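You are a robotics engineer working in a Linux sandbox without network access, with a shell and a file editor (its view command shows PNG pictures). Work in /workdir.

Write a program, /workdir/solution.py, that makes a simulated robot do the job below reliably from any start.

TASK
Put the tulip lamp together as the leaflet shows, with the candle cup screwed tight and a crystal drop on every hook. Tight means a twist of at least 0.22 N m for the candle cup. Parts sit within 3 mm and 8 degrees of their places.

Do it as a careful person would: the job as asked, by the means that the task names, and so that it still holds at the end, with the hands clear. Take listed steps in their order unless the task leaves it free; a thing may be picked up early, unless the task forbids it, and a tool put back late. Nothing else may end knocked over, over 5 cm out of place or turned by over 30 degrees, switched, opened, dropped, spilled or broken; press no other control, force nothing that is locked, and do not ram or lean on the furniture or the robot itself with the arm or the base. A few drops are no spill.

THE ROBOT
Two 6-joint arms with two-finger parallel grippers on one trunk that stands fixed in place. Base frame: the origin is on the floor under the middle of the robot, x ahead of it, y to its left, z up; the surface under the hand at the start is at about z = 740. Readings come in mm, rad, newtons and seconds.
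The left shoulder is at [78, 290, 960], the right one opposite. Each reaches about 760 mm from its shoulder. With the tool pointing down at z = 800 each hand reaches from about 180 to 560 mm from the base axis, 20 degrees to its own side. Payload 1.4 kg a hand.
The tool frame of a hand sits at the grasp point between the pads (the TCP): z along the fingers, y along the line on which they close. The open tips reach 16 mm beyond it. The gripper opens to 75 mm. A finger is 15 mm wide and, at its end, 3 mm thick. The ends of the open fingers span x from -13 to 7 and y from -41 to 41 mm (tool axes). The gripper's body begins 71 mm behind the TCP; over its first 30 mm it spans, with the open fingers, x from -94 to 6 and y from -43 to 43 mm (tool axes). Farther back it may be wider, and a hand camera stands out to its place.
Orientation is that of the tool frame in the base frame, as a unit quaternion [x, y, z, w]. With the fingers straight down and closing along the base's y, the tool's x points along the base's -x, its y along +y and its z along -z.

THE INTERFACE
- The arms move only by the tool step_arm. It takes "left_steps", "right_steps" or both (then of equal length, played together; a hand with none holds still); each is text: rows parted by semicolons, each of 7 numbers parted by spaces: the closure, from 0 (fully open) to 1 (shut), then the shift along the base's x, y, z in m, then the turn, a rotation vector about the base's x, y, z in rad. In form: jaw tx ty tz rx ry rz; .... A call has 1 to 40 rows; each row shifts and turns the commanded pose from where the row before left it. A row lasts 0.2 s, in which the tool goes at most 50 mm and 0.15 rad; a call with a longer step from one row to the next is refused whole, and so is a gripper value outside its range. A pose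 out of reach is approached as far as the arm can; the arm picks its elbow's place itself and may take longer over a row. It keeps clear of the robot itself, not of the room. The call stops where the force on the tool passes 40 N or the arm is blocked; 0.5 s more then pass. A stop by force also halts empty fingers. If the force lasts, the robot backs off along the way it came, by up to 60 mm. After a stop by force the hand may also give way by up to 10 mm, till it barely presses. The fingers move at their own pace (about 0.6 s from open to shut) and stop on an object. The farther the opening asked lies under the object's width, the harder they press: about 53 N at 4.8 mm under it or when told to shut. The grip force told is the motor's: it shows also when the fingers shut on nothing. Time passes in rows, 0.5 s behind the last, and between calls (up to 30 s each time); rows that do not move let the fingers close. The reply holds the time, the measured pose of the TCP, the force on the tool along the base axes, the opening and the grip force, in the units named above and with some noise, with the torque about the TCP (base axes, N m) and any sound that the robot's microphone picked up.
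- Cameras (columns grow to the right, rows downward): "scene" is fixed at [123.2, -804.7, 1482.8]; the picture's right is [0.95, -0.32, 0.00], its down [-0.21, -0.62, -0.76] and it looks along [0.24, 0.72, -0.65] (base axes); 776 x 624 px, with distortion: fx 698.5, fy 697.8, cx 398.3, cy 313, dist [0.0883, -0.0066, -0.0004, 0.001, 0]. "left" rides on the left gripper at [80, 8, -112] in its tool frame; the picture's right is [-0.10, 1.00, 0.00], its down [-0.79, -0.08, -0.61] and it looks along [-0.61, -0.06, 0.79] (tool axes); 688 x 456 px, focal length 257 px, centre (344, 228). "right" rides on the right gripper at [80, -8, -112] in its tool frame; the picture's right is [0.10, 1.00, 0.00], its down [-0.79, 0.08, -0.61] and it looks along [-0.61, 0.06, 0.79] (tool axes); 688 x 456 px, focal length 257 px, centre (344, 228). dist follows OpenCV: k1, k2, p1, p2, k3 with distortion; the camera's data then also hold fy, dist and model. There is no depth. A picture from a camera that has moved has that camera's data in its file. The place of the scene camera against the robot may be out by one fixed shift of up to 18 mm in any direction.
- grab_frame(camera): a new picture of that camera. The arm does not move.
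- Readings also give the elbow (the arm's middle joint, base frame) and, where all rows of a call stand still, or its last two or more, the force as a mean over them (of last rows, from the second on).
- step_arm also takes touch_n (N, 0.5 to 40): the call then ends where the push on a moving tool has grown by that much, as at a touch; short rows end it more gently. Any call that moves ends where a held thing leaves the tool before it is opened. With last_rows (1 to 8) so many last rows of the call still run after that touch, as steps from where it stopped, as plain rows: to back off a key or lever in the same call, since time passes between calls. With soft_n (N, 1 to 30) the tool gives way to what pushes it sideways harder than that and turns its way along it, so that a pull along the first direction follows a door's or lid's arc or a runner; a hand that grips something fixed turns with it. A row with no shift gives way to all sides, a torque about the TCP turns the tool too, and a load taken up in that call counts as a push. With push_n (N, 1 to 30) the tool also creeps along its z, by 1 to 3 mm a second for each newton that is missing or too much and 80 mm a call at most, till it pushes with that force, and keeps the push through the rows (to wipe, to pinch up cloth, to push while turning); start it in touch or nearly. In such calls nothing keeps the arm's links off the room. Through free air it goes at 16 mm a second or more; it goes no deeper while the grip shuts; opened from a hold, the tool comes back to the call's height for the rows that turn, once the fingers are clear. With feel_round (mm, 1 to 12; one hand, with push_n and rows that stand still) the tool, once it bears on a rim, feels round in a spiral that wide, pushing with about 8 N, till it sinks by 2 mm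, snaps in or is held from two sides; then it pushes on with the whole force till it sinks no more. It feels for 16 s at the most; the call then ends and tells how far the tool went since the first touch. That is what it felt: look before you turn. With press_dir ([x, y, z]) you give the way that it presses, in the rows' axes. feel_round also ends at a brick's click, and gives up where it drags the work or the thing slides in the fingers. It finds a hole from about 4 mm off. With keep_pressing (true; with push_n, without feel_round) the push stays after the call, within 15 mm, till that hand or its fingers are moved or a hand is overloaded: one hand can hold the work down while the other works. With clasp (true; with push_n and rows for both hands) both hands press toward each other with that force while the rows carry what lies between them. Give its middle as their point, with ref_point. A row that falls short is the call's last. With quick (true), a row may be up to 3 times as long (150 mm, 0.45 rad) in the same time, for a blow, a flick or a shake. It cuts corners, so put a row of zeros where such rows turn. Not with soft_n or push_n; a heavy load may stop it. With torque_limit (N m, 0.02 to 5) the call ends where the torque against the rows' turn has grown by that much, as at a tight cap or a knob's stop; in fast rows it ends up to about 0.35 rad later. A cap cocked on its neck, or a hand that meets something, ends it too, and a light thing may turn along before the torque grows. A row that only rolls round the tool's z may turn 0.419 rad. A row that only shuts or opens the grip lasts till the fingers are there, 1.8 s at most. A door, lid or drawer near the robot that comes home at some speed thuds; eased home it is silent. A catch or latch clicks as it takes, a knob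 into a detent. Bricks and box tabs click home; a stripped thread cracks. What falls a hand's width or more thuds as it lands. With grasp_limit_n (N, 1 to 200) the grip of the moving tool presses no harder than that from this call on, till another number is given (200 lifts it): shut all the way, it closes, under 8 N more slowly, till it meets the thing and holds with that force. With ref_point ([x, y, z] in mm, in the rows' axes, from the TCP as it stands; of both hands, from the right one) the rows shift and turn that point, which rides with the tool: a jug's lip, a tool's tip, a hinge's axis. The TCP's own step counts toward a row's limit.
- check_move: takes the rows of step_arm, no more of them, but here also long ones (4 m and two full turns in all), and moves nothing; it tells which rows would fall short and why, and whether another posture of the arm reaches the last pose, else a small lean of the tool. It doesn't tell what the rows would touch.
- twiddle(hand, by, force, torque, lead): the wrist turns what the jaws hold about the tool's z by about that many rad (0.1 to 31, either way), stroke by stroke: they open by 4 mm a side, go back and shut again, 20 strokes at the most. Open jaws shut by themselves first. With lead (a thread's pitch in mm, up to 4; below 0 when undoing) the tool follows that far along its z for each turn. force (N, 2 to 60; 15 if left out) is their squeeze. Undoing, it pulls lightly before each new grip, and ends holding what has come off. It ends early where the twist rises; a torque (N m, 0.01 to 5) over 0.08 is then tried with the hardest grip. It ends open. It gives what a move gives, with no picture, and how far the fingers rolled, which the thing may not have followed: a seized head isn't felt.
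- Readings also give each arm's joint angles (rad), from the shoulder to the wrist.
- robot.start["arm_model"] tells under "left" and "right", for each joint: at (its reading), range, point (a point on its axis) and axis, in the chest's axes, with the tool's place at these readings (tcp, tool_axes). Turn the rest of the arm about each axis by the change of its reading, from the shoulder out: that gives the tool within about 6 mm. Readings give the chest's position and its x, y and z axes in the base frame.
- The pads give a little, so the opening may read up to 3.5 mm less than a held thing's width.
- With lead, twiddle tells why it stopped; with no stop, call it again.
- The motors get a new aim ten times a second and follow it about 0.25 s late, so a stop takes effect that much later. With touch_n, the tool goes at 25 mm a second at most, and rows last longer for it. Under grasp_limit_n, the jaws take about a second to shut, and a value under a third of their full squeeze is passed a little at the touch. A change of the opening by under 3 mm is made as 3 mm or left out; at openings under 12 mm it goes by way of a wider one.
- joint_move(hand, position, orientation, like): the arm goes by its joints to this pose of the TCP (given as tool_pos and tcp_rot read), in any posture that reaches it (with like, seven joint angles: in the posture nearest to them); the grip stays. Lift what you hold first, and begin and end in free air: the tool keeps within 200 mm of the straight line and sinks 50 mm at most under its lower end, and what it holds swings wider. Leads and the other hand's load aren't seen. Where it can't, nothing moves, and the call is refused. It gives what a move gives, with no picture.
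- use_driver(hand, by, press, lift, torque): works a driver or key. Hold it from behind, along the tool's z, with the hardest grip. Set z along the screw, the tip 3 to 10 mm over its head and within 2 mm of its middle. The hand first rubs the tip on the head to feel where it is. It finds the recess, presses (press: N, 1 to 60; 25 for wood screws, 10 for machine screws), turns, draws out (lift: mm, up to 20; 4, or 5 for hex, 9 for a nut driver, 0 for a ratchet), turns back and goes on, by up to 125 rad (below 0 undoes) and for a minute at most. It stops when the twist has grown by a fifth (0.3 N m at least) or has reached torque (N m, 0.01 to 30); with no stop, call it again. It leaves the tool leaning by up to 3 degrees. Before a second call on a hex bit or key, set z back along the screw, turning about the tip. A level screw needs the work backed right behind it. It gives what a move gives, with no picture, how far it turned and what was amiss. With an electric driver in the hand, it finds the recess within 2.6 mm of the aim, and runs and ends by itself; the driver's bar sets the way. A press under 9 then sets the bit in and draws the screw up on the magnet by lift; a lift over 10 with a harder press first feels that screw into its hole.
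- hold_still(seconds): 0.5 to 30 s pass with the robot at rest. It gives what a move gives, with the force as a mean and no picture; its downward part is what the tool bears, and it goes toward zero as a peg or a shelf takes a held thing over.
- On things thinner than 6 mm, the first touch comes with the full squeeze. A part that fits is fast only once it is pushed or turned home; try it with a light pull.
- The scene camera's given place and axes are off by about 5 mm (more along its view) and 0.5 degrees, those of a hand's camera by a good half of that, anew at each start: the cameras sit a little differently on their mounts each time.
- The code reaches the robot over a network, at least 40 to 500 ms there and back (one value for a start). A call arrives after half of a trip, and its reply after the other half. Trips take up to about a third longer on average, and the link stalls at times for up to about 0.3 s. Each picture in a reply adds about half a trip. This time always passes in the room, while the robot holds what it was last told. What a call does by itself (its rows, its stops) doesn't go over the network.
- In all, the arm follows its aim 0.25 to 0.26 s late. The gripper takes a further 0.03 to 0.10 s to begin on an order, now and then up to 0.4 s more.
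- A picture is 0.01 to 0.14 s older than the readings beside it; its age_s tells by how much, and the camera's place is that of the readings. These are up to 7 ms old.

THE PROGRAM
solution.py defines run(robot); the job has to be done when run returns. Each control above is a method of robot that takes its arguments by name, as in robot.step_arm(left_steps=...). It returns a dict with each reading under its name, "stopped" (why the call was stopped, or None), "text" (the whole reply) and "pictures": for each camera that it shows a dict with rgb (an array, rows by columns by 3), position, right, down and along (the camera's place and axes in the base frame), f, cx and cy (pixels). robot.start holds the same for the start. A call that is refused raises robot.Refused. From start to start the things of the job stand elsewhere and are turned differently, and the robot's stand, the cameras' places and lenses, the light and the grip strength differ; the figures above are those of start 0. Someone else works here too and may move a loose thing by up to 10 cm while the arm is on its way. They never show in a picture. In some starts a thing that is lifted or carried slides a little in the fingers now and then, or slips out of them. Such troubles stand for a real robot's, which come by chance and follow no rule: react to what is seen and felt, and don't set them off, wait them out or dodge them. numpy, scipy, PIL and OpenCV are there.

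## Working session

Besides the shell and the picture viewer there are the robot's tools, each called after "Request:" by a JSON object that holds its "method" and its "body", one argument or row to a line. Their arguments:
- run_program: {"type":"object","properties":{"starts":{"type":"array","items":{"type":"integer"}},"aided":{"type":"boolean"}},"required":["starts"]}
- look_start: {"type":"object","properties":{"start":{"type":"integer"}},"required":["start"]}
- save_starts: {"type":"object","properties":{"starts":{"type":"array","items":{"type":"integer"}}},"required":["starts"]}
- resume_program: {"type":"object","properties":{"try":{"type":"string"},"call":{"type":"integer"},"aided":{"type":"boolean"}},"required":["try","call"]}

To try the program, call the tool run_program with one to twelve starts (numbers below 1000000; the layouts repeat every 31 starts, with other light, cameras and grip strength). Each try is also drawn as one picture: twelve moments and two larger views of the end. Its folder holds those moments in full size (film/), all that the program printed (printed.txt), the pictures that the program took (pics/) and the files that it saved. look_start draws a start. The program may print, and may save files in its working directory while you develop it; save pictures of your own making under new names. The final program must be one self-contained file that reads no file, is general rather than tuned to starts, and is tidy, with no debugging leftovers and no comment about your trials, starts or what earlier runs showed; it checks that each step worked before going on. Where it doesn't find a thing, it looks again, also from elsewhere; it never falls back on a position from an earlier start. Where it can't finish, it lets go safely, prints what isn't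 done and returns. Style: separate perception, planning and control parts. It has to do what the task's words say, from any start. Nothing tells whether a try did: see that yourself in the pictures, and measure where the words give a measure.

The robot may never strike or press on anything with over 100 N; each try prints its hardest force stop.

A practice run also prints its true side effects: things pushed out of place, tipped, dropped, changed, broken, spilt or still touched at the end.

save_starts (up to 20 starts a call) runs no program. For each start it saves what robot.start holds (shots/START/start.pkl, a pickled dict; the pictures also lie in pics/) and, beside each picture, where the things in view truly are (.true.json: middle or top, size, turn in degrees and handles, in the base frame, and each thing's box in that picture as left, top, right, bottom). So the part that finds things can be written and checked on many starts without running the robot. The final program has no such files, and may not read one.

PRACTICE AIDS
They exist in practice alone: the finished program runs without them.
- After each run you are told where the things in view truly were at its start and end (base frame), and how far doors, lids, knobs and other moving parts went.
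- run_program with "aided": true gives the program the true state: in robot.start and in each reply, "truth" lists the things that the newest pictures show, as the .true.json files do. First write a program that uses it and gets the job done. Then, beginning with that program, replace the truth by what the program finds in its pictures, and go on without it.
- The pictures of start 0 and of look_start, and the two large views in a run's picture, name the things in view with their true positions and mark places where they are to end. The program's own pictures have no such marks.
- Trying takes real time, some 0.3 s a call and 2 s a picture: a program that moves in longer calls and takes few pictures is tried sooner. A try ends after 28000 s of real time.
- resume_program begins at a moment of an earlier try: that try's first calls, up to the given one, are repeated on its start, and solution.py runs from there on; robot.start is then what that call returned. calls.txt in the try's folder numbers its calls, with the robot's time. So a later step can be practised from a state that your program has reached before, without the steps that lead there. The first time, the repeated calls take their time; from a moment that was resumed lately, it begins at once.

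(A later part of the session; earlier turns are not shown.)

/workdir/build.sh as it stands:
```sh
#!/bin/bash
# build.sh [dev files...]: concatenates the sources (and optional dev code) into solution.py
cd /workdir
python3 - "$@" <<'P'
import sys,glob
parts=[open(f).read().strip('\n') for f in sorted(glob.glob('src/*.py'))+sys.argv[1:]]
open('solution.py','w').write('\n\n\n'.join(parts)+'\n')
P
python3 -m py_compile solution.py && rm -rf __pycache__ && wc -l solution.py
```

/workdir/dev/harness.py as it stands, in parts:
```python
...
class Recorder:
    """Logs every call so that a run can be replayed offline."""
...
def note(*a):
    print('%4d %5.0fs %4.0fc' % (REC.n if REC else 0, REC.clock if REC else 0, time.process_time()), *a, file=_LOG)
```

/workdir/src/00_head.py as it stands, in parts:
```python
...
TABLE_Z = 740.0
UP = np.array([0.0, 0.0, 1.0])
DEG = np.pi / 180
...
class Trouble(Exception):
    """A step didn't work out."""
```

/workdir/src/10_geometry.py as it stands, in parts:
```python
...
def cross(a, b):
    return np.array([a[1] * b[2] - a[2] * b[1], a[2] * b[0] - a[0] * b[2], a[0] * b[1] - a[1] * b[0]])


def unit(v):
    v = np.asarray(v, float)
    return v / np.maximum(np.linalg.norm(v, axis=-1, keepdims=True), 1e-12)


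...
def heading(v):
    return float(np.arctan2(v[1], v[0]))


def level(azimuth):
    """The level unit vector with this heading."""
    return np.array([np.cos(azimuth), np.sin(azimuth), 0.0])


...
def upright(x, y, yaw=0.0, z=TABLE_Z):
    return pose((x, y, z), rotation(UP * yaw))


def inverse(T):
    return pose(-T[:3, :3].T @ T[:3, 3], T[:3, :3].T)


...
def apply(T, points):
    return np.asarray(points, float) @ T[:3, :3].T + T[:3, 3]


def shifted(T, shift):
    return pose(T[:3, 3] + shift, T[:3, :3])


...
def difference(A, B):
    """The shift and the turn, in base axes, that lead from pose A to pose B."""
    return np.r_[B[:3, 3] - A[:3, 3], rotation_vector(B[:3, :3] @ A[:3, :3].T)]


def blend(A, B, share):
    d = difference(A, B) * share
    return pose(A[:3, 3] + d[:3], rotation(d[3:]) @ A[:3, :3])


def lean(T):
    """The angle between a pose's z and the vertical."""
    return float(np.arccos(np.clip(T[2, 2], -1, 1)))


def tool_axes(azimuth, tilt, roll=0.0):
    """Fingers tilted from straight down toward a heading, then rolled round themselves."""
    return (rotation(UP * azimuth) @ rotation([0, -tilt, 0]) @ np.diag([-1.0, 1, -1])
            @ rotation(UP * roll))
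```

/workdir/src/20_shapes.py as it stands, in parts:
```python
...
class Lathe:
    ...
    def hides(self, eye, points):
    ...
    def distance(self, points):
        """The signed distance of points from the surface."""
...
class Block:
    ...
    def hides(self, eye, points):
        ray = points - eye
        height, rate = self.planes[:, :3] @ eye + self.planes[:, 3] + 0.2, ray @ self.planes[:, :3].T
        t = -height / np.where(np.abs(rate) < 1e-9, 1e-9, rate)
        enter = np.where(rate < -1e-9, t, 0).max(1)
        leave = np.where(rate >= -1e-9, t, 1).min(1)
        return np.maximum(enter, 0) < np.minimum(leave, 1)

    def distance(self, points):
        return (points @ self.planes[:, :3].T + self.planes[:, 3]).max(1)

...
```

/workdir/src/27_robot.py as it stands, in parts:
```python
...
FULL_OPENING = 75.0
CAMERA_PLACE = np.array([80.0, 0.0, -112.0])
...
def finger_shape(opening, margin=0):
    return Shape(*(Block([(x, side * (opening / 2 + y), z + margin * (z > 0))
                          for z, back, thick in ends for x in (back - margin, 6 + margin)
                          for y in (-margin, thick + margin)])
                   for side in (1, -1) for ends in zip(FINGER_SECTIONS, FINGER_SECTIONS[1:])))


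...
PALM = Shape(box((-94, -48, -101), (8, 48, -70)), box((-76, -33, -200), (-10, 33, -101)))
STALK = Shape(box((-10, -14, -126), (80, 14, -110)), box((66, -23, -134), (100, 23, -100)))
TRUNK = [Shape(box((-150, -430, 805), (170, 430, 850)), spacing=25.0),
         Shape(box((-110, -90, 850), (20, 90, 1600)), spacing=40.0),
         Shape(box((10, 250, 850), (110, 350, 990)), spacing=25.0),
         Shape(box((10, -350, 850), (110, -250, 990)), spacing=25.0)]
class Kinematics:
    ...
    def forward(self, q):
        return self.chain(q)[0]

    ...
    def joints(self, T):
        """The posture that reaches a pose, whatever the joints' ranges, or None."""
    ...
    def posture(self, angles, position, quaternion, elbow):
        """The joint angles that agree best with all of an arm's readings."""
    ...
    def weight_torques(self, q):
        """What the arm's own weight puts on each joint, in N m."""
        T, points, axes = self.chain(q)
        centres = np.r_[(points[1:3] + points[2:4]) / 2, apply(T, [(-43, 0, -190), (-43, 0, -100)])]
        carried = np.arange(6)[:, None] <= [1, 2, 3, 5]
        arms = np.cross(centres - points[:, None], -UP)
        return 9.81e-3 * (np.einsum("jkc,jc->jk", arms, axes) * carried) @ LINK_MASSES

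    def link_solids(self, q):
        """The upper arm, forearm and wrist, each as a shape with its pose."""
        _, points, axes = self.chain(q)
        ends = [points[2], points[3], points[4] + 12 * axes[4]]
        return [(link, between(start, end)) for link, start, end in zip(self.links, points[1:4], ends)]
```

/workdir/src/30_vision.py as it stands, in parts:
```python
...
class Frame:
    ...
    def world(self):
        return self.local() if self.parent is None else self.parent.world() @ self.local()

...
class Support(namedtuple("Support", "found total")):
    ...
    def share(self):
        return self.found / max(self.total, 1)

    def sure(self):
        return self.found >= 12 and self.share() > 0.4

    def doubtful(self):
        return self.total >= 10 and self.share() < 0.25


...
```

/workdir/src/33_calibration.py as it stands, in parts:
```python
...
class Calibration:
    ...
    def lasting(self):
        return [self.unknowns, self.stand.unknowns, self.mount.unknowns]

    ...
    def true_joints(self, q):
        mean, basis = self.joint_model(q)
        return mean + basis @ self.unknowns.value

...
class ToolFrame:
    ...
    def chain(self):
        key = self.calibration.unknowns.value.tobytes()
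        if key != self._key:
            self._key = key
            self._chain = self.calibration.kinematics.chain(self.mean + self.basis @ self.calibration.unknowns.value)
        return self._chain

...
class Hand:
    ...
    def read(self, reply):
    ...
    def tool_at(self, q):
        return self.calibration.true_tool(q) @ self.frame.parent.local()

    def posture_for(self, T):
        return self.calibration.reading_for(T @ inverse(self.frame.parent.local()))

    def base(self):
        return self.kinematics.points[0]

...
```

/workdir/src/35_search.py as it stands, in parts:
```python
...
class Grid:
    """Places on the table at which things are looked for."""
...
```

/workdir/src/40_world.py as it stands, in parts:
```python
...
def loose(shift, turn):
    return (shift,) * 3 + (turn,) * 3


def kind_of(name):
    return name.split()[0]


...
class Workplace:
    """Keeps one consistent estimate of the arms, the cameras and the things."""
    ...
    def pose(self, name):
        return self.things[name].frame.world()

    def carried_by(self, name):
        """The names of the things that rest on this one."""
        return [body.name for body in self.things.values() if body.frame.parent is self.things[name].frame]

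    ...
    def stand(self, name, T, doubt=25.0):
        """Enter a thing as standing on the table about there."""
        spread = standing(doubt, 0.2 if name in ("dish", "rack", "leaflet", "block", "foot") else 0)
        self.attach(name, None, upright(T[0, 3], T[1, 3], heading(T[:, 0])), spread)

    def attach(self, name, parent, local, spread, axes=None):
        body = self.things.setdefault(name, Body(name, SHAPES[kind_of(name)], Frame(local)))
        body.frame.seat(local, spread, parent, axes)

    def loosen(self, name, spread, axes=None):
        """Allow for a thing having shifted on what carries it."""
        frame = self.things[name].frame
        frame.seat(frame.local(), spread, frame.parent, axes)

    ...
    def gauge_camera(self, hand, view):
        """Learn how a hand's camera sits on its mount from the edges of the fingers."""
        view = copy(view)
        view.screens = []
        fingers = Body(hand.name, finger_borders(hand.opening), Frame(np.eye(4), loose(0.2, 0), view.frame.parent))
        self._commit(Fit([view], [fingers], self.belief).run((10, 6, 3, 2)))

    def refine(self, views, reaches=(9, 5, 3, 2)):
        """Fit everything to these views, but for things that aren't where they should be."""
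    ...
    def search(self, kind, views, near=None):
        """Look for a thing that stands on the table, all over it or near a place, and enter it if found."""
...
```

```bash
cd /workdir; cat > src/60_control.py <<'E'
# ======================================================================
# Control: moving joints that are soft and stick
# ======================================================================

class Drive:
    """Commands one arm, leading each joint by what its friction swallows."""

    SLACK = np.array([0.0072, 0.008, 0.007, 0.012, 0.0135, 0.0105])     # rad, at no load
    SLACK_PER_TORQUE = np.array([0, 0.0016, 0.0015, 0.008, 0.004, 0])   # rad per N m
    DROOP_PER_TORQUE = np.array([0, 0.00045, 0.00055, 0.002, 0.002, 0])
    GIVE = np.array([0.0125, 0.0125, 0.0125, 0.1, 0.1, 0.1])            # rad per N m of load
    PULSE_YIELD = 0.42          # how far a joint goes per rad that a one-row pulse exceeds its sticking

    def __init__(self, hand):
        self.hand = hand
        self.command = hand.q.copy()
        self.closure = 1 - hand.opening / FULL_OPENING
        self.bias = np.zeros(6)

    def load_torques(self, q):
        held = self.hand.held
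        if held is None:
            return np.zeros(6)
        T, points, axes = self.hand.kinematics.chain(q)
        arms = np.cross(apply(T @ held.frame.local(), held.shape.middle) - points, -UP)
        return 9.81e-3 * MASSES[kind_of(held.name)] * (arms * axes).sum(1)

    def aim(self, q, sense=0):
        """The command that holds a posture, or that drags the joints to it in the given senses."""
        torques = self.hand.kinematics.weight_torques(q)
        slack = self.SLACK + self.SLACK_PER_TORQUE * np.abs(torques)
        return q + self.bias + sense * slack - self.DROOP_PER_TORQUE * torques - self.GIVE * self.load_torques(q)

    def commands_along(self, postures):
        """A command for each posture; joints that have next to no way to go are left to stick."""
        anchor, sense, commands = self.hand.q, np.zeros(6), []
        moving = np.ptp(np.r_[[anchor], postures], axis=0) > 0.002
        for q in postures:
            change = np.where(moving & (np.abs(q - anchor) > 0.0003), q - anchor, 0)
            sense, anchor = np.where(change == 0, sense, np.sign(change)), anchor + change
            commands.append(self.aim(q, sense))
        return commands

    def pulse(self, change):
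        """Commands that make joints slip by these small angles and stick again."""
        q, sense = self.hand.q, np.sign(change)
        return [self.aim(q), self.aim(q, sense) + 0.004 * sense + change / self.PULSE_YIELD, self.aim(q + change)]

    def rows(self, commands):
        """The rows that give these commands, as (closure, shift, turn)."""
        rows, before = [], self.hand.kinematics.forward(self.command)
        for self.command in commands:
            after = self.hand.kinematics.forward(self.command)
            step = difference(before, after)
            pieces = int(max(np.linalg.norm(step[:3]) / 49, np.linalg.norm(step[3:]) / 0.148)) + 1
            rows += [np.r_[self.closure, step[:3] / 1000 / pieces, step[3:] / pieces]] * pieces
            before = after
        return rows

    def learn(self, goal, joints, gain):
        """Take part of a free move's miss as lasting."""
        self.bias = np.clip(self.bias + gain * joints * np.clip(goal - self.hand.q, -0.015, 0.015), -0.05, 0.05)


class Motion:
    """Plays paths on the robot and keeps the hands' readings fresh."""

    def __init__(self, robot, hands):
        self.robot, self.hands = robot, hands
        self.drives = {hand: Drive(hand) for hand in hands}
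        self.reply = robot.start

    def _take(self, reply):
        self.reply = reply
        for hand in self.hands:
            hand.read(reply)
        return reply

    def _play(self, hand, commands, **options):
        """Returns why the call stopped, or None."""
        rows = self.drives[hand].rows(commands)
        for first in range(0, len(rows), 40):
            text = "; ".join(" ".join(f"{x:.7f}" for x in row) for row in rows[first:first + 40])
            stopped = self._take(self.robot.step_arm(**{f"{hand.name}_steps": text}, **options))["stopped"]
            if stopped:
                self.resume(hand)
                return stopped
        return None

    def resume(self, hand):
        """After a call that ended where it chose to, make the command the present posture."""
        drive = self.drives[hand]
        drive.command = drive.aim(hand.q)
        T = hand.kinematics.forward(drive.command)
        try:
            self._take(self.robot.joint_move(hand=hand.name, position=T[:3, 3].tolist(),
                                             orientation=Rotation.from_matrix(T[:3, :3]).as_quat().tolist()))
        except self.robot.Refused:
            drive.command = hand.q.copy()

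    def follow(self, hand, path, speed=200.0, free=True, **options):
        """Go through postures at about this speed in mm/s. Returns why the call stopped, or None."""
        drive, start = self.drives[hand], hand.q
        commands = drive.commands_along(timed(hand.kinematics, [start] + list(path), speed))
        stopped = self._play(hand, commands + commands[-1:] * 2 + [drive.aim(path[-1])] * free, **options)
        if free and not stopped:
            drive.learn(path[-1], np.abs(path[-1] - start) > 0.012, 0.35)
        return stopped

    def relax(self, hand):
        """Stop pressing on whatever the hand touches."""
        self._play(hand, [self.drives[hand].aim(hand.q)])

    def nudge(self, hand, change):
        """Move joints by a few mrad."""
        drive = self.drives[hand]
        change = np.where(np.abs(change) > 0.001, change, 0)
        goal = hand.q + change
        self._play(hand, drive.pulse(change))
        drive.learn(goal, change != 0, 0.8)

    def jaws(self, hand, opening, force=200):
        drive = self.drives[hand]
        drive.closure = float(np.clip(1 - opening / FULL_OPENING, 0, 1))
        self._play(hand, [drive.command] * 2, grasp_limit_n=force)

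    def twiddle(self, hand, **options):
        reply = self._take(self.robot.twiddle(hand=hand.name, **options))
        self.drives[hand].closure = 1 - hand.opening / FULL_OPENING
        self.resume(hand)
        return reply

    def wait(self, seconds):
        return self._take(self.robot.hold_still(seconds=seconds))


def timed(kinematics, path, speed, row_time=0.2):
    """Postures a row apart along a path, easing in and out."""
    path = np.array(path)
    poses = [kinematics.forward(q) for q in path]
    steps = np.array([difference(a, b) for a, b in zip(poses, poses[1:])])
    lengths = np.max([np.linalg.norm(steps[:, :3], axis=1), 300 * np.linalg.norm(steps[:, 3:], axis=1),
                      300 * np.abs(np.diff(path, axis=0)).max(1)], axis=0) + 1e-6
    way = np.r_[0, np.cumsum(lengths)]
    count = int(way[-1] / (speed * row_time)) + 1
    ease = [0.3, 0.7] if count > 2 else []
    pace = np.array(ease + [1.0] * (count - len(ease)) + ease[::-1])
    stops = np.cumsum(pace) / pace.sum() * way[-1]
    return np.transpose([np.interp(stops, way, joint) for joint in path.T])
E
cat >> src/25_parts.py <<'E'
MASSES = {"foot": 0.3, "stem": 0.08, "dish": 0.06, "cup": 0.05, "candle": 0.02, "shade": 0.06, "drop": 0.015}    # kg
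ROD_TOP = 151.7
SEATS = {"stem": 27.0, "dish": 127.0, "cup": 137.5, "candle": 160.5, "shade": 160.5}     # heights on the foot
E
cat > src/50_planning.py <<'E'
# ======================================================================
# Planning: room to move
# ======================================================================

AMPLE = 30.0                    # gaps wider than this are all the same


def gap(a, b):
    """The gap between two solids, each a shape with its pose."""
    (shape_a, T_a), (shape_b, T_b) = a, b
    rough = np.linalg.norm(apply(T_a, shape_a.middle) - apply(T_b, shape_b.middle)) - shape_a.size - shape_b.size
    if rough > AMPLE:
        return rough
    a_in_b = inverse(T_b) @ T_a
    rough = shape_b.distance(apply(a_in_b, shape_a.middle)[None], np.inf)[0] - shape_a.size
    if rough > AMPLE:
        return rough
    return min(shape_b.distance(apply(a_in_b, shape_a.cloud), AMPLE).min(),
               shape_a.distance(apply(inverse(a_in_b), shape_b.cloud), AMPLE).min())


def height_over_table(solid):
    shape, T = solid
    return (shape.cloud @ T[2, :3]).min() + T[2, 3] - TABLE_Z


def load_of(hand):
    """What a hand holds, as a shape with its pose in the tool frame."""
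    return hand.held and (hand.held.shape, hand.held.frame.local())


def arm_solids(hand, q, opening, load=None):
    """The fingers, palm, camera, wrist, forearm, upper arm and, if any, the load."""
    T = hand.tool_at(q)
    links = hand.kinematics.link_solids(hand.calibration.true_joints(q))[::-1]
    return ([(finger_shape(round(opening)), T), (PALM, T), (STALK, T)] + links
            + ([(load[0], T @ load[1])] if load else []))


def present_solids(hand):
    return arm_solids(hand, hand.q, hand.opening, load_of(hand))


class Clearance:
    """Measures how far one arm, with its load, keeps from everything else.

    The fingers may touch the things in `felt`, the load those in `met`; "table" may be among them.
    """

    def __init__(self, place, hand, opening, load=None, felt=(), met=(), absent=(), extra=()):
        self.hand, self.opening, self.load, self.felt, self.met = hand, opening, load, felt, met
        self.obstacles = [(name, (body.shape, body.frame.world())) for name, body in place.things.items()
                          if name not in absent and all(body is not each.held for each in place.hands)]
        self.obstacles += [(None, solid) for solid in extra]

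    def __call__(self, q, needed=-np.inf):
        """The least gap at a posture; the search ends at one under `needed`."""
        least = AMPLE
        for k, solid in enumerate(arm_solids(self.hand, q, self.opening, self.load)):
            spared = self.felt if k == 0 else self.met if k == 6 else ()
            if "table" not in spared:
                least = min(least, height_over_table(solid))
            others = [other for name, other in self.obstacles if name not in spared]
            for other in others + [(part, np.eye(4)) for part in TRUNK if k not in (4, 5)]:
                if least < needed:
                    return least
                least = min(least, gap(solid, other))
        return least

    def allows(self, path, margin):
        order = sorted(range(len(path)), key=lambda k: (k + 1) % 3)
        return all(self.hand.kinematics.slack(path[k]) > 0 and self(path[k], margin) >= margin for k in order)


def densified(corners, step=0.045):
    """The postures along straight pieces in joint space, without the first."""
    weights = np.array([1.3, 1.3, 1.0, 0.7, 0.6, 0.35])
    return [q for a, b in zip(corners, corners[1:])
            for q in np.linspace(a, b, int(np.linalg.norm((b - a) * weights) / step) + 2)[1:]]


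def straight(hand, start, end, step=8.0):
    """The postures that take the tool straight from one pose to another, or None."""
    d = difference(start, end)
    count = int(max(np.linalg.norm(d[:3]), 100 * np.linalg.norm(d[3:])) / step) + 1
    path = [hand.posture_for(blend(start, end, k / count)) for k in range(1, count + 1)]
    return path if all(hand.kinematics.slack(q) > 0 for q in path) else None


def route(clearance, goal):
    """A free way from the present posture to another, or None."""
    start = clearance.hand.q
    raised = np.array([0, -1.0, 0.15, 0.6, 0, 0])
    ways = [[]] + [vias for lift in (0.12, 0.25, 0.45) for vias in (
        [goal + lift * raised], [start + lift * raised], [start + lift * raised, goal + lift * raised])]
    dice = np.random.default_rng(0)
    for _ in range(60):
        detour = dice.uniform(0, 0.6) * raised + dice.normal(0, (0.25, 0.2, 0.25, 0.35, 0.35, 0.3))
        ways += [[(start + goal) / 2 + detour], [start + detour / 2, goal + detour / 2]]
    ends = min(clearance(start), clearance(goal)) - 1.5
    for margin, tried in ((min(ends, 22), ways[:10]), (min(ends, 12), ways), (min(ends, 5), ways)):
        for vias in tried:
            path = densified([start] + vias + [goal])
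            if clearance.allows(path, margin):
                return path
    return None


def strain(hand, q):
    """How much a posture is to be avoided; infinite if it can't be had."""
    slack = hand.kinematics.slack(q)
    if slack < 0.06:
        return np.inf
    return 0.1 / slack + 0.6 * (q[4] - np.pi / 2) ** 2 + 0.08 * q[5] ** 2


def crowding(least_gap, needed=3.0):
    return np.inf if least_gap < needed else 8 / least_gap


def cheapest(candidates, surcharge):
    """The best of some (cost, item) pairs, once a costly surcharge is added to the promising ones."""
    best_cost, best = np.inf, None
    for cost, item in sorted(candidates, key=lambda candidate: candidate[0]):
        if cost + 0.5 >= best_cost:
            break
        cost += surcharge(item)
        if cost < best_cost:
            best_cost, best = cost, item
    return best_cost, best


# ======================================================================
# Planning: where to take hold and how to put down
# ======================================================================

# The tool's pose on an upright part, the fingers' opening before and at the grip, and a cost.
Hold = namedtuple("Hold", "tool opening width cost")
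Pick = namedtuple("Pick", "hand hold tool")
STANDOFF = 50.0


def hold_on_axis(height, tilt, pad=(0, 0, 0)):
    """The tool pose that has this point between the pads on the part's axis."""
    return pose(UP * height, tool_axes(0, tilt * DEG)) @ pose(-np.array(pad, float))


def holds_of(kind):
    if kind == "foot":
        return [Hold(hold_on_axis(122, tilt), 45, 7.8, abs(tilt - 25) / 60) for tilt in (0, 15, 30, 45, 60, 70)]
    if kind == "stem":
        return [Hold(hold_on_axis(56, tilt, (0, 0, 4)), 68, 37.5, abs(tilt - 40) / 50) for tilt in (15, 30, 40, 50, 60, 68)]
    if kind == "dish":
        return [Hold(hold_on_axis(6.5, tilt, (tilt / 14, 0, 12.5)), 48, 32, tilt / 60) for tilt in (0, 10, 20, 30, 40, 50)]
    if kind == "cup":
        return [Hold(hold_on_axis(28, tilt, (0, 0, 7)), 75, 55, tilt / 30) for tilt in (0, 15, 30, 45)]
    if kind == "candle":
        return [Hold(hold_on_axis(52, tilt, (0, 0, 4)), 48, 20, abs(tilt - 35) / 50) for tilt in (15, 25, 35, 45, 55, 65)]
    if kind == "drop":
        return [Hold(hold_on_axis(height, tilt, (0, 0, 7)), 34, 14.5, abs(tilt - 57) / 20 + abs(height - 34) / 20)
                for tilt in (47, 52, 57, 62) for height in (34, 38)]
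    return []


def backed_off(tool, distance=STANDOFF):
    return shifted(tool, -distance * tool[:3, 2])


class Planner:
    """Chooses holds, places and viewpoints."""

    def __init__(self, place):
        self.place = place

    def lamp_parts(self):
        parts = ["foot"]
        for name in parts:
            parts += self.place.carried_by(name)
        return parts

    def pick(self, name, later, hands=None, holds=None):
        """The best way to take a thing. `later` tells what a hand's hold costs further on."""
        place, T = self.place, self.place.pose(name)
        turns = np.r_[-5, 0, 5, 175, 180, 185] if kind_of(name) == "drop" else np.arange(0, 360, 10)
        candidates = []
        for hand, hold in product(hands or place.hands, holds or holds_of(kind_of(name))):
            tools = [T @ upright(0, 0, turn * DEG, 0) @ hold.tool for turn in turns]
            costs = np.array([strain(hand, hand.posture_for(tool)) for tool in tools])
            if np.isfinite(costs).any():
                costs += hold.cost + later(hand, hold)
                candidates += [(cost, Pick(hand, hold, tool)) for cost, tool in zip(costs, tools) if cost < np.inf]

        def surcharge(pick):
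            hand, hold, tool = pick
            clearance = Clearance(place, hand, hold.opening, felt=[name])
            postures = [hand.posture_for(each) for each in (tool, backed_off(tool, 25), backed_off(tool))]
            if min(hand.kinematics.slack(q) for q in postures + [hand.posture_for(shifted(tool, 30 * UP))]) < 0.03:
                return np.inf
            return crowding(min(clearance(q, 3) for q in postures))
        return cheapest(candidates, surcharge)[1]

    def put(self, hand, name, grip, opening, goals, approach, met):
        """The best of some poses for a part that has the pose `grip` in the hand, with its cost.

        The part comes to its goal from `approach`, given in its own axes, and may touch those in `met`.
        """
        load, back = (self.place.things[name].shape, grip), inverse(grip)
        loaded = Clearance(self.place, hand, opening, load, met=met, absent=[name])

        def postures(goal):
            tool = goal @ back
            return [hand.posture_for(T) for T in (tool, goal @ pose(approach) @ back, backed_off(tool, 35))]
        candidates = [(max(strain(hand, q) for q in postures(goal)), goal) for goal in goals
                      if strain(hand, hand.posture_for(goal @ back)) < np.inf]
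        return cheapest([each for each in candidates if each[0] < np.inf],
                        lambda goal: crowding(min(loaded(q, 2) for q in postures(goal)[:2]), 2))

    def viewpoint(self, hand, points, keep_off, across=None):
        """A posture from which a hand's camera sees these points well, if given across this line of sight."""
        place, target = self.place, np.mean(points, axis=0)
        mount = hand.calibration.mount.local()
        clearance = Clearance(place, hand, hand.opening, load_of(hand), extra=keep_off)
        screens = [solid for _, solid in clearance.obstacles]
        eyes = [target + distance * (np.cos(rise) * level(azimuth) + np.sin(rise) * UP) for distance in (170, 220, 290)
                for rise in np.array([8, 22, 40]) * DEG for azimuth in np.arange(0, 360, 15) * DEG]
        tools = [pose(eye, tool_axes(heading(target - eye) + aside * DEG, tilt * DEG)) @ pose(-mount[:3, 3])
                 for eye in eyes if np.hypot(*(eye - hand.base())[:2]) < 520
                 for aside, tilt in product((-32, 0, 32), (10, 30, 50, 70))]

        def cost_of(tool):
            camera = tool @ mount
            local = apply(inverse(camera), points)
            slopes = np.abs(local[:, :2]) / np.maximum(local[:, 2:], 1)
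            if (slopes > (1.1, 0.75)).any():
                return np.inf
            sight = target - camera[:3, 3]
            alike = 0 if across is None else (unit(sight * (1, 1, 0)) @ unit(across * (1, 1, 0))) ** 2
            return np.linalg.norm(sight) / 100 + 3 * alike + 1.5 * unit(sight)[2] ** 2 + 0.5 * slopes.max()
        options = [(cost_of(tool), tool) for tool in tools]
        options = [(cost, hand.posture_for(tool)) for cost, tool in options if cost < np.inf]
        candidates = [(cost + strain(hand, q), q) for cost, q in options] + [(cost_of(hand.tool()) - 0.6, hand.q)]

        def surcharge(q):
            tool = hand.tool_at(q)
            eye, hidden = apply(tool, mount[:3, 3]), np.zeros(len(points), bool)
            for shape, T in screens + [(finger_shape(round(hand.opening), 3), tool), (PALM, tool)]:
                hidden |= shape.hides(apply(inverse(T), eye), apply(inverse(T), points))
            return np.inf if hidden.mean() > 0.7 else 5 * hidden.mean() + crowding(clearance(q, 18), 18)
        return cheapest([each for each in candidates if each[0] < np.inf], surcharge)[1]

    def free_spots(self, radius, absent):
        """Places on the table with this much room round them, and the room that each has."""
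        grid = Grid((260, -420), (620, 421), 15.0)
        room = np.full(len(grid.points), 150.0)
        for name, body in self.place.things.items():
            if name not in absent and all(body is not hand.held for hand in self.place.hands):
                local = inverse(body.frame.world())
                for z in (5, 35, 110):
                    room = np.minimum(room, body.shape.distance(apply(local, grid.points + z * UP), 150))
        good = (room > radius) & (self.place.table.margin(grid.points) > min(radius, 60) + 12)
        return grid.points[good], room[good]

    def lamp_spot(self):
        """Where to build: within one hand's reach from above and the other's from the side, with room."""
        spots, room = self.free_spots(72, ["foot"])
        if not len(spots):
            raise Trouble("there is no room for the lamp")
        near, far = np.sort([np.hypot(*(spots - hand.base())[:, :2].T) for hand in self.place.hands], axis=0)
        to_rack = min(self.place.hands, key=lambda hand: np.linalg.norm(hand.base() - self.place.pose("rack")[:3, 3]))
        hanging = np.hypot(*(spots - to_rack.base())[:, :2].T)
        cost = (np.maximum(near - 385, 0) / 12 + np.maximum(300 - near, 0) / 40 + np.maximum(far - 540, 0) / 60
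                + np.maximum(470 - hanging, 0) / 60 + (np.maximum(140 - room, 0) / 40) ** 2)
        return spots[np.argmin(cost)]
E
```

```text
(no output)
```

```bash
cd /workdir; cat > src/70_skills.py <<'E'
# ======================================================================
# Skills: looking, moving, taking and fitting
# ======================================================================

# Where the left hand looks over the table from: x, y, z, then heading and tilt in degrees.
SURVEY = [(300, 170, 1010, -30, 8), (440, 330, 1000, -20, 20), (330, 330, 1040, 12, 14), (250, 400, 1000, -10, 5)]


def survey_posture(hand, stop):
    x, y, z, azimuth, tilt = stop
    return hand.kinematics.joints(pose((x, y * hand.side, z), tool_axes(azimuth * DEG * hand.side, tilt * DEG)))


class Worker:
    """What the robot can do with any of the things."""

    def __init__(self, robot):
        self.place = Workplace(robot)
        self.planner = Planner(self.place)
        self.motion = Motion(robot, self.place.hands)

    # ---- moving

    def travel(self, hand, q, give_way=True):
        """Go to a posture through free air; the other arm makes way if it has to."""
        place, other = self.place, self.place.other(hand)
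        beside = present_solids(other)
        in_the_way = min(gap(a, b) for a in arm_solids(hand, q, hand.opening, load_of(hand)) for b in beside) < 25
        path = None if in_the_way and give_way else route(
            Clearance(place, hand, hand.opening, load_of(hand), extra=beside), q)
        if path is None and give_way:
            self.park(other)
            return self.travel(hand, q, give_way=False)
        if path is None:
            raise Trouble(f"the {hand.name} arm has no free way")
        if self.motion.follow(hand, path, 150.0 if hand.held else 220.0):
            raise Trouble(f"the {hand.name} arm was stopped on its way")

    def park(self, hand):
        self.travel(hand, survey_posture(hand, SURVEY[-1]), give_way=False)

    def reach(self, hand, *tools, speed=80.0, free=True):
        """Take the tool along straight lines."""
        path = []
        for start, end in zip((hand.tool(),) + tools, tools):
            piece = straight(hand, start, end)
            if piece is None:
                raise Trouble(f"the {hand.name} arm can't reach there")
            path += piece
        if self.motion.follow(hand, path, speed, free):
            raise Trouble(f"the {hand.name} hand met something")

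    def trim(self, hand, point, target, way, tolerance):
        """Nudge the wrist till a point of the tool frame lies on the line through `target` along `way`."""
        across = np.eye(3) - np.outer(way, way)
        for attempt in range(6):
            here = apply(hand.tool(), point)
            error = across @ (target - here)
            if np.linalg.norm(error) < tolerance or np.linalg.norm(error) > 8 or attempt == 5:
                return np.linalg.norm(error) < tolerance
            change = np.linalg.lstsq(across @ hand.point_jacobian(here)[:, 3:5], error, rcond=None)[0]
            self.motion.nudge(hand, np.r_[0, 0, 0, np.clip(change, -0.012, 0.012), 0])

    # ---- looking

    def survey(self):
        """Look over the whole table."""
        place, pictures = self.place, self.motion.robot.start["pictures"]
        views = []
        if place.table is None:
            views = [place.view(hand, pictures[hand.name]) for hand in place.hands] + [place.view(None, pictures["scene"])]
            for hand, view in zip(place.hands, views):
                place.gauge_camera(hand, view)
        for hand in place.hands:
            self.motion.jaws(hand, 0)
            self.park(hand)
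        for hand in place.hands:
            for stop in SURVEY:
                self.travel(hand, survey_posture(hand, stop))
                views.append(place.view(hand))
            place.gauge_camera(hand, views[-1])
        place.survey(views + [place.view()])

    def look(self, *hands):
        """Bring the estimate up to date from these hands' cameras. Returns each thing's support."""
        place = self.place
        for hand in place.hands:
            if hand.held:
                place.loosen(hand.held.name, (1.5, 0.4, 1.5, 0.015, 0.04, 0.015), np.eye(4))
        views = [place.view(hand) for hand in hands]
        support = place.refine(views)
        astray = [name for name, body in place.things.items() if body.frame.parent is None and support[name].doubtful()]
        if [name for name in astray if place.search(name, views, place.pose(name)[:3, 3])]:
            support = place.refine(views)
        return support

    def watch(self, hand, points, worker_postures):
        """Put the other hand where its camera sees these points from the side."""
        other = self.place.other(hand)
        keep_off = [solid for q in worker_postures for solid in arm_solids(hand, q, hand.opening, load_of(hand))]
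        eye = apply(hand.tool_at(worker_postures[0]), CAMERA_PLACE)
        q = self.planner.viewpoint(other, np.array(points), keep_off, np.mean(points, axis=0) - eye)
        if q is not None and np.abs(q - other.q).max() > 0.01:
            self.travel(other, q, give_way=False)

    # ---- taking and leaving

    def pick_up(self, name, later, hands=None, holds=None):
        """Take a thing and lift it clear. Returns the hand and its hold."""
        place = self.place
        for _ in range(5):
            pick = self.planner.pick(name, later, hands, holds)
            if pick is None:
                raise Trouble(f"the {name} is out of reach")
            if self.approach(name, pick) and self.close_on(name, pick.hand, pick.hold):
                self.reach(pick.hand, shifted(pick.hand.tool(), 32 * UP))
                if self.look(pick.hand)[name].sure() and self.holds(pick.hand, pick.hold):
                    return pick.hand, pick.hold
                raise Trouble(f"the {name} slipped out")
        raise Trouble(f"the {name} couldn't be taken")

    def approach(self, name, pick):
        """Bring the open fingers round a thing. Returns False if it has been moved."""
        place, (hand, hold, tool) = self.place, pick
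        planned = place.pose(name)
        on_part = inverse(planned) @ tool
        self.motion.jaws(hand, hold.opening)
        self.travel(hand, hand.posture_for(backed_off(tool)))
        for distance in (14, 0):
            seen = self.look(hand)[name].sure()
            if not seen or np.linalg.norm(place.pose(name)[:3, 3] - planned[:3, 3]) > 12:
                self.reach(hand, backed_off(tool))
                return False
            tool = place.pose(name) @ on_part
            self.reach(hand, backed_off(tool, distance))
        self.trim(hand, np.zeros(3), tool[:3, 3], tool[:3, 2], 1.5)
        return True

    def close_on(self, name, hand, hold):
        place = self.place
        self.motion.jaws(hand, 0)
        if not self.holds(hand, hold):
            self.motion.jaws(hand, hold.opening)
            self.reach(hand, backed_off(hand.tool()))
            return False
        grip = inverse(hand.tool()) @ place.pose(name)
        pinched = inverse(hand.tool()) @ place.pose(name) @ hold.tool
        grip[1, 3] -= pinched[1, 3]
        hand.held = place.things[name]
        place.attach(name, hand.frame, grip, loose(1.0, 0.02))
        return True

    @staticmethod
    def holds(hand, hold):
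        return max(hold.width - 5, 0.4) < hand.opening < hold.width + 3

    def let_go(self, hand, hold, parent, spread):
        """Open the fingers, take the thing as resting on `parent`, and draw back."""
        place, name = self.place, hand.held.name
        T = place.pose(name)
        hand.held = None
        self.motion.jaws(hand, hold.opening)
        self.motion.relax(hand)
        if parent is None:
            place.stand(name, T, 3.0)
        else:
            place.attach(name, place.things[parent].frame, inverse(place.pose(parent)) @ T, spread)
        self.reach(hand, backed_off(hand.tool(), 35))

    def move_to(self, name, spot):
        """Stand a thing at another place on the table."""
        planner = self.planner
        goals = [upright(*spot[:2], turn * DEG) for turn in range(0, 360, 10)]

        def put(hand, grip, hold):
            return planner.put(hand, name, grip, hold.opening, goals, 30 * UP, ["table"])
        hand, hold = self.pick_up(name, lambda hand, hold: put(hand, inverse(hold.tool), hold)[0])
        goal = put(hand, hand.held.frame.local(), hold)[1]
        self.travel(hand, self.posture_with(hand, shifted(goal, 30 * UP)))
        self.look(hand)
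        self.reach(hand, self.tool_with(hand, shifted(goal, -1.5 * UP)), speed=40.0, free=False)
        self.let_go(hand, hold, None, None)
        if not self.look(hand)[name].sure():
            raise Trouble(f"the {name} isn't where it was put")

    @staticmethod
    def tool_with(hand, T):
        """The tool's pose at which what it holds has this one."""
        return T @ inverse(hand.held.frame.local())

    def posture_with(self, hand, T):
        return hand.posture_for(self.tool_with(hand, T))
E
cat > src/80_job.py <<'E'
# ======================================================================
# The job
# ======================================================================

# The height on the foot at which a part's lower end begins to fit over or into the lamp.
ENTRIES = {"stem": ROD_TOP, "dish": ROD_TOP, "cup": ROD_TOP, "candle": SEATS["cup"] + 40, "shade": SEATS["cup"] + 40}


class Assembly(Worker):
    """The steps of the leaflet."""

    HOVER = 7.0

    def on_axis(self, height, turn=0.0):
        return self.place.pose("foot") @ upright(0, 0, turn, height)

    def set_foot(self):
        spot = self.planner.lamp_spot()
        if np.linalg.norm(spot - self.place.pose("foot")[:3, 3]) > 20:
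            self.move_to("foot", spot)

    def bring(self, name):
        """Take a part and hold it over the lamp, watched by the other hand. Returns hand, hold and turn."""
        goals = [self.on_axis(SEATS[name], turn * DEG) for turn in range(0, 360, 10)]
        rise = ENTRIES[name] + 22 - SEATS[name]

        def put(hand, grip, hold):
            return self.planner.put(hand, name, grip, hold.opening, goals, rise * UP, self.planner.lamp_parts())
        hand, hold = self.pick_up(name, lambda hand, hold: put(hand, inverse(hold.tool), hold)[0])
        goal = put(hand, hand.held.frame.local(), hold)[1]
        if goal is None:
            raise Trouble(f"the {name} can't be brought to the lamp")
        postures = [self.posture_with(hand, T) for T in (shifted(goal, rise * UP), goal)]
        self.travel(hand, postures[0])
        self.watch(hand, [self.on_axis(ENTRIES[name] + z)[:3, 3] for z in (-25, -10, 6, 20)], postures)
        return hand, hold, heading((inverse(self.place.pose("foot")) @ goal)[:, 0])

    def enter(self, name, hand, turn, depth):
        """Line a held part up with the lamp's axis and lower it this far past the entry."""
        place = self.place
        self.look(*place.hands)
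        for _ in range(4):
            entry = self.on_axis(ENTRIES[name], turn)
            self.reach(hand, self.tool_with(hand, shifted(entry, self.HOVER * UP)), speed=50.0)
            for _ in range(3):
                self.look(*place.hands)
                before, mouth = hand.q, place.pose(name)[:3, 3]
                sinking = hand.point_jacobian(mouth)[:, 1]
                self.trim(hand, hand.held.frame.local()[:3, 3], self.on_axis(ENTRIES[name])[:3, 3], unit(sinking), 0.5)
                if np.abs(hand.q - before).max() < 0.004:
                    break
            sink = (ENTRIES[name] - depth + TABLE_Z - place.pose(name)[2, 3]) / sinking[2]
            self.motion.follow(hand, [hand.q + [0, sink, 0, 0, 0, 0]], 20.0, free=False)
            self.look(*place.hands)
            if place.pose(name)[2, 3] < TABLE_Z + ENTRIES[name] - 2.5:
                return
        raise Trouble(f"the {name} doesn't go on")

    def fit(self, name):
        hand, hold, turn = self.bring(name)
        self.enter(name, hand, turn, 8.0)
        self.reach(hand, self.tool_with(hand, self.on_axis(SEATS[name] - 2, turn)), speed=50.0, free=False)
        self.let_go(hand, hold, "foot", (1, 1, 3, 0.02, 0.02, 0.05))
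        self.look(*self.place.hands)
E
python3 - <<'E'
s=open('src/33_calibration.py').read()
s=s.replace('''    def base(self):''','''    def point_jacobian(self, point):
        """How each joint moves a point that rides with the tool."""
        _, points, axes = self.kinematics.chain(self.calibration.true_joints(self.q))
        return np.cross(axes, point - points).T

    def base(self):''')
open('src/33_calibration.py','w').write(s)
E
cat > dev/trace.py <<'E'
# ---- tracing (dev only) ----
import traceback
_depth=[0]
def _fmt(x):
    if isinstance(x,Hand): return x.name[0].upper()
    if isinstance(x,np.ndarray) and x.shape==(4,4): return 'T%s'%x[:3,3].round(1)
    if isinstance(x,np.ndarray): return str((x*1000).round(0) if x.shape==(6,) and np.abs(x).max()<0.05 else x.round(2)) if x.size<8 else 'arr'
    if isinstance(x,Pick): return 'Pick(%s,tilt%.0f az%.0f)'%(x.hand.name,180-lean(x.tool)/DEG,heading(-x.tool[:,0]+x.tool[:,2])/DEG)
    if isinstance(x,Hold): return 'Hold'
    if isinstance(x,float): return '%.2f'%x
    if isinstance(x,(list,tuple)): return '[%s]'%','.join(_fmt(y) for y in x) if len(x)<5 else '[..%d]'%len(x)
    return '' if callable(x) else str(x)[:60]
def _trace(cls,name,after=None):
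    f=getattr(cls,name)
    def g(self,*a,**k):
        if after is None: note(' '*_depth[0]+name,*[_fmt(x) for x in a])
        _depth[0]+=1
        try: r=f(self,*a,**k)
        except Trouble as e: note(' '*_depth[0]+'!!',name,e); raise
        finally: _depth[0]-=1
        if after: note(' '*_depth[0]+name,after(self,r,*a,**k))
        return r
    setattr(cls,name,g)
def _rel(W,name):
    T=inverse(W.pose('foot'))@W.pose(name); d=W.pose(name)[:3,3]-W.pose('foot')[:3,3]
    return '%s%s lean%.1f'%(name,d.round(1),lean(T)/DEG)
_TN={'lamp foot':'foot','lamp stem':'stem','drip dish':'dish','crystal drop':'drop','stub candle':'candle','tulip shade':'shade','candle cup':'cup'}
def _truth(W,name):
    t=REC.truth; t=t.get('things',t) if isinstance(t,dict) else t
    F=[x for x in t if x['name']=='lamp foot']; P=[x for x in t if _TN.get(x['name'])==kind_of(name)]
    if not F or not P: return ''
    p=min(P,key=lambda x:np.linalg.norm(np.array(x['centre'])-W.pose(name)[:3,3]))
    return ' TRUE c%s z%s t%s ft%s'%(np.array(p['centre'][:2])-F[0]['centre'][:2],p['foot_top_z'][0]-740,p['tilt'],F[0]['tilt'])
def _look(self,r,*hands,**k):
    W=self.place; held=[h.held.name for h in W.hands if h.held]
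    s=''.join(_fmt(h) for h in hands)+' '+' '.join('%s%s:%d/%d'%(k[:2],k[5:] if 'drop' in k else '',100*v.share(),v.total) for k,v in r.items() if v.total>9)
    for n in held or W.carried_by('foot')[-1:]: s+=' | '+_rel(W,n)+_truth(W,n)
    return s
def _follow(self,r,hand,path,*a,**k):
    d=difference(hand.kinematics.forward(hand.q),hand.kinematics.forward(path[-1])); D=self.drives[hand]
    return '%s miss%s q%s bias%s load%s F%s %s'%(_fmt(hand),d[:3].round(1),((path[-1]-hand.q)*1000).round().astype(int),(D.bias*1000).round().astype(int),(D.load_torques(hand.q)*100).round().astype(int)[1:5],np.round(self.reply[hand.name+'_wrist_force']).astype(int),r or '')
for _n in ('survey','pick_up','approach','let_go','move_to','watch','park'): _trace(Worker,_n)
for _n in list(vars(Assembly)):
    if callable(getattr(Assembly,_n)) and _n not in('on_axis',) and not _n.startswith('_') and not isinstance(vars(Assembly)[_n],staticmethod): _trace(Assembly,_n)
_trace(Worker,'look',_look); _trace(Motion,'follow',_follow)
_trace(Motion,'jaws',lambda s,r,h,*a,**k:'%s %s -> %.1f'%(_fmt(h),a,h.opening))
_trace(Worker,'trim',lambda s,r,h,p,t,w,tol:'%s %s %.2f'%(_fmt(h),r,np.linalg.norm(np.cross(t-apply(h.tool(),p),w))))
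_nq=[None]
def _nudge(self,hand,change,f=Motion.nudge):
    q=hand.q; f(self,hand,change); note(' '*_depth[0]+'nudge',(change*1000).round(1)[3:5],((hand.q-q)*1000).round(1))
Motion.nudge=_nudge
_trace(Workplace,'search',lambda s,r,k,*a,**kw:'%s %s %s'%(k,r,s.pose(k)[:2,3].round() if r else ''))
def snapshot(A,tag):
    A.place.robot=A.motion.robot=None; r=A.motion.reply; A.motion.reply=None
    pickle.dump(A,open('snap_%s_%d.pkl'%(tag,REC.n),'wb')); A.place.robot=A.motion.robot=REC; A.motion.reply=r
E
cat > dev/p_job.py <<'E'
def run(robot):
    global REC
    REC=robot=Recorder(robot)
    A=Assembly(robot)
    try:
        A.survey(); A.set_foot(); A.fit('stem'); A.fit('dish')
    except Exception:
        note(traceback.format_exc())
E
./build.sh dev/harness.py dev/trace.py dev/p_job.py
```

```text
2079 solution.py
```

```bash
cd /workdir; cat > dev/p_job.py <<'E'
def run(robot):
    global REC
    REC=robot=Recorder(robot)
    A=Assembly(robot)
    try:
        note(__name__, __name__ in sys.modules)
        A.survey(); A.set_foot(); A.fit('stem'); A.fit('dish')
        snapshot(A,'cup')
    except Exception:
        note(traceback.format_exc())
E
./build.sh dev/harness.py dev/trace.py dev/p_job.py
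```

```text
2081 solution.py
```

Request:
{"method": "run_program", "body": {
  "starts": [0],
  "aided": true
}}

```text
start 0: the program ran to its end; ended at 201 s after 99 calls; force stops 0; side effects: none; picture: runs/015_start0/film.png
truly, at the start (base frame, mm): lamp foot middle [500.0, 42.0, 816.0], turned -99.0 degrees; lamp stem middle [265.0, 216.0, 790.0], turned 54.0 degrees; drip dish middle [273.0, 32.0, 747.0], turned 25.0 degrees; crystal drop middle [390.0, -151.0, 782.0], turned -19.0 degrees; crystal drop middle [368.0, -218.0, 782.0], turned -19.0 degrees; crystal drop middle [345.0, -284.0, 782.0], turned -19.0 degrees; crystal drop middle [457.0, -174.0, 782.0], turned -19.0 degrees; crystal drop middle [434.0, -240.0, 782.0], turned -19.0 degrees; crystal drop middle [412.0, -306.0, 782.0], turned -19.0 degrees; stub candle middle [252.0, 338.0, 780.0], turned 146.0 degrees; tulip shade middle [543.0, 195.0, 801.0], turned -86.0 degrees; candle cup middle [420.0, 181.0, 760.0], turned -102.0 degrees; prism rack middle [401.0, -229.0, 754.0], turned -109.0 degrees; candle block middle [360.0, 340.0, 752.0], turned -90.0 degrees; leaflet middle [639.0, -342.0, 873.0], turned -91.0 degrees
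truly, at the end (base frame, mm): lamp foot middle [254.0, -138.0, 816.0], turned -141.0 degrees; lamp stem middle [254.0, -137.0, 820.0], turned 52.0 degrees; drip dish middle [254.0, -138.0, 877.0], turned -78.0 degrees; crystal drop middle [390.0, -151.0, 782.0], turned -19.0 degrees; crystal drop middle [368.0, -218.0, 782.0], turned -19.0 degrees; crystal drop middle [345.0, -284.0, 782.0], turned -19.0 degrees; crystal drop middle [457.0, -174.0, 782.0], turned -19.0 degrees; crystal drop middle [434.0, -240.0, 782.0], turned -19.0 degrees; crystal drop middle [412.0, -306.0, 782.0], turned -19.0 degrees; stub candle middle [252.0, 338.0, 780.0], turned 146.0 degrees; tulip shade middle [543.0, 195.0, 801.0], turned -86.0 degrees; candle cup middle [420.0, 181.0, 760.0], turned -102.0 degrees; prism rack middle [401.0, -229.0, 754.0], turned -109.0 degrees; candle block middle [360.0, 340.0, 752.0], turned -90.0 degrees; leaflet middle [639.0, -342.0, 873.0], turned -91.0 degrees
```

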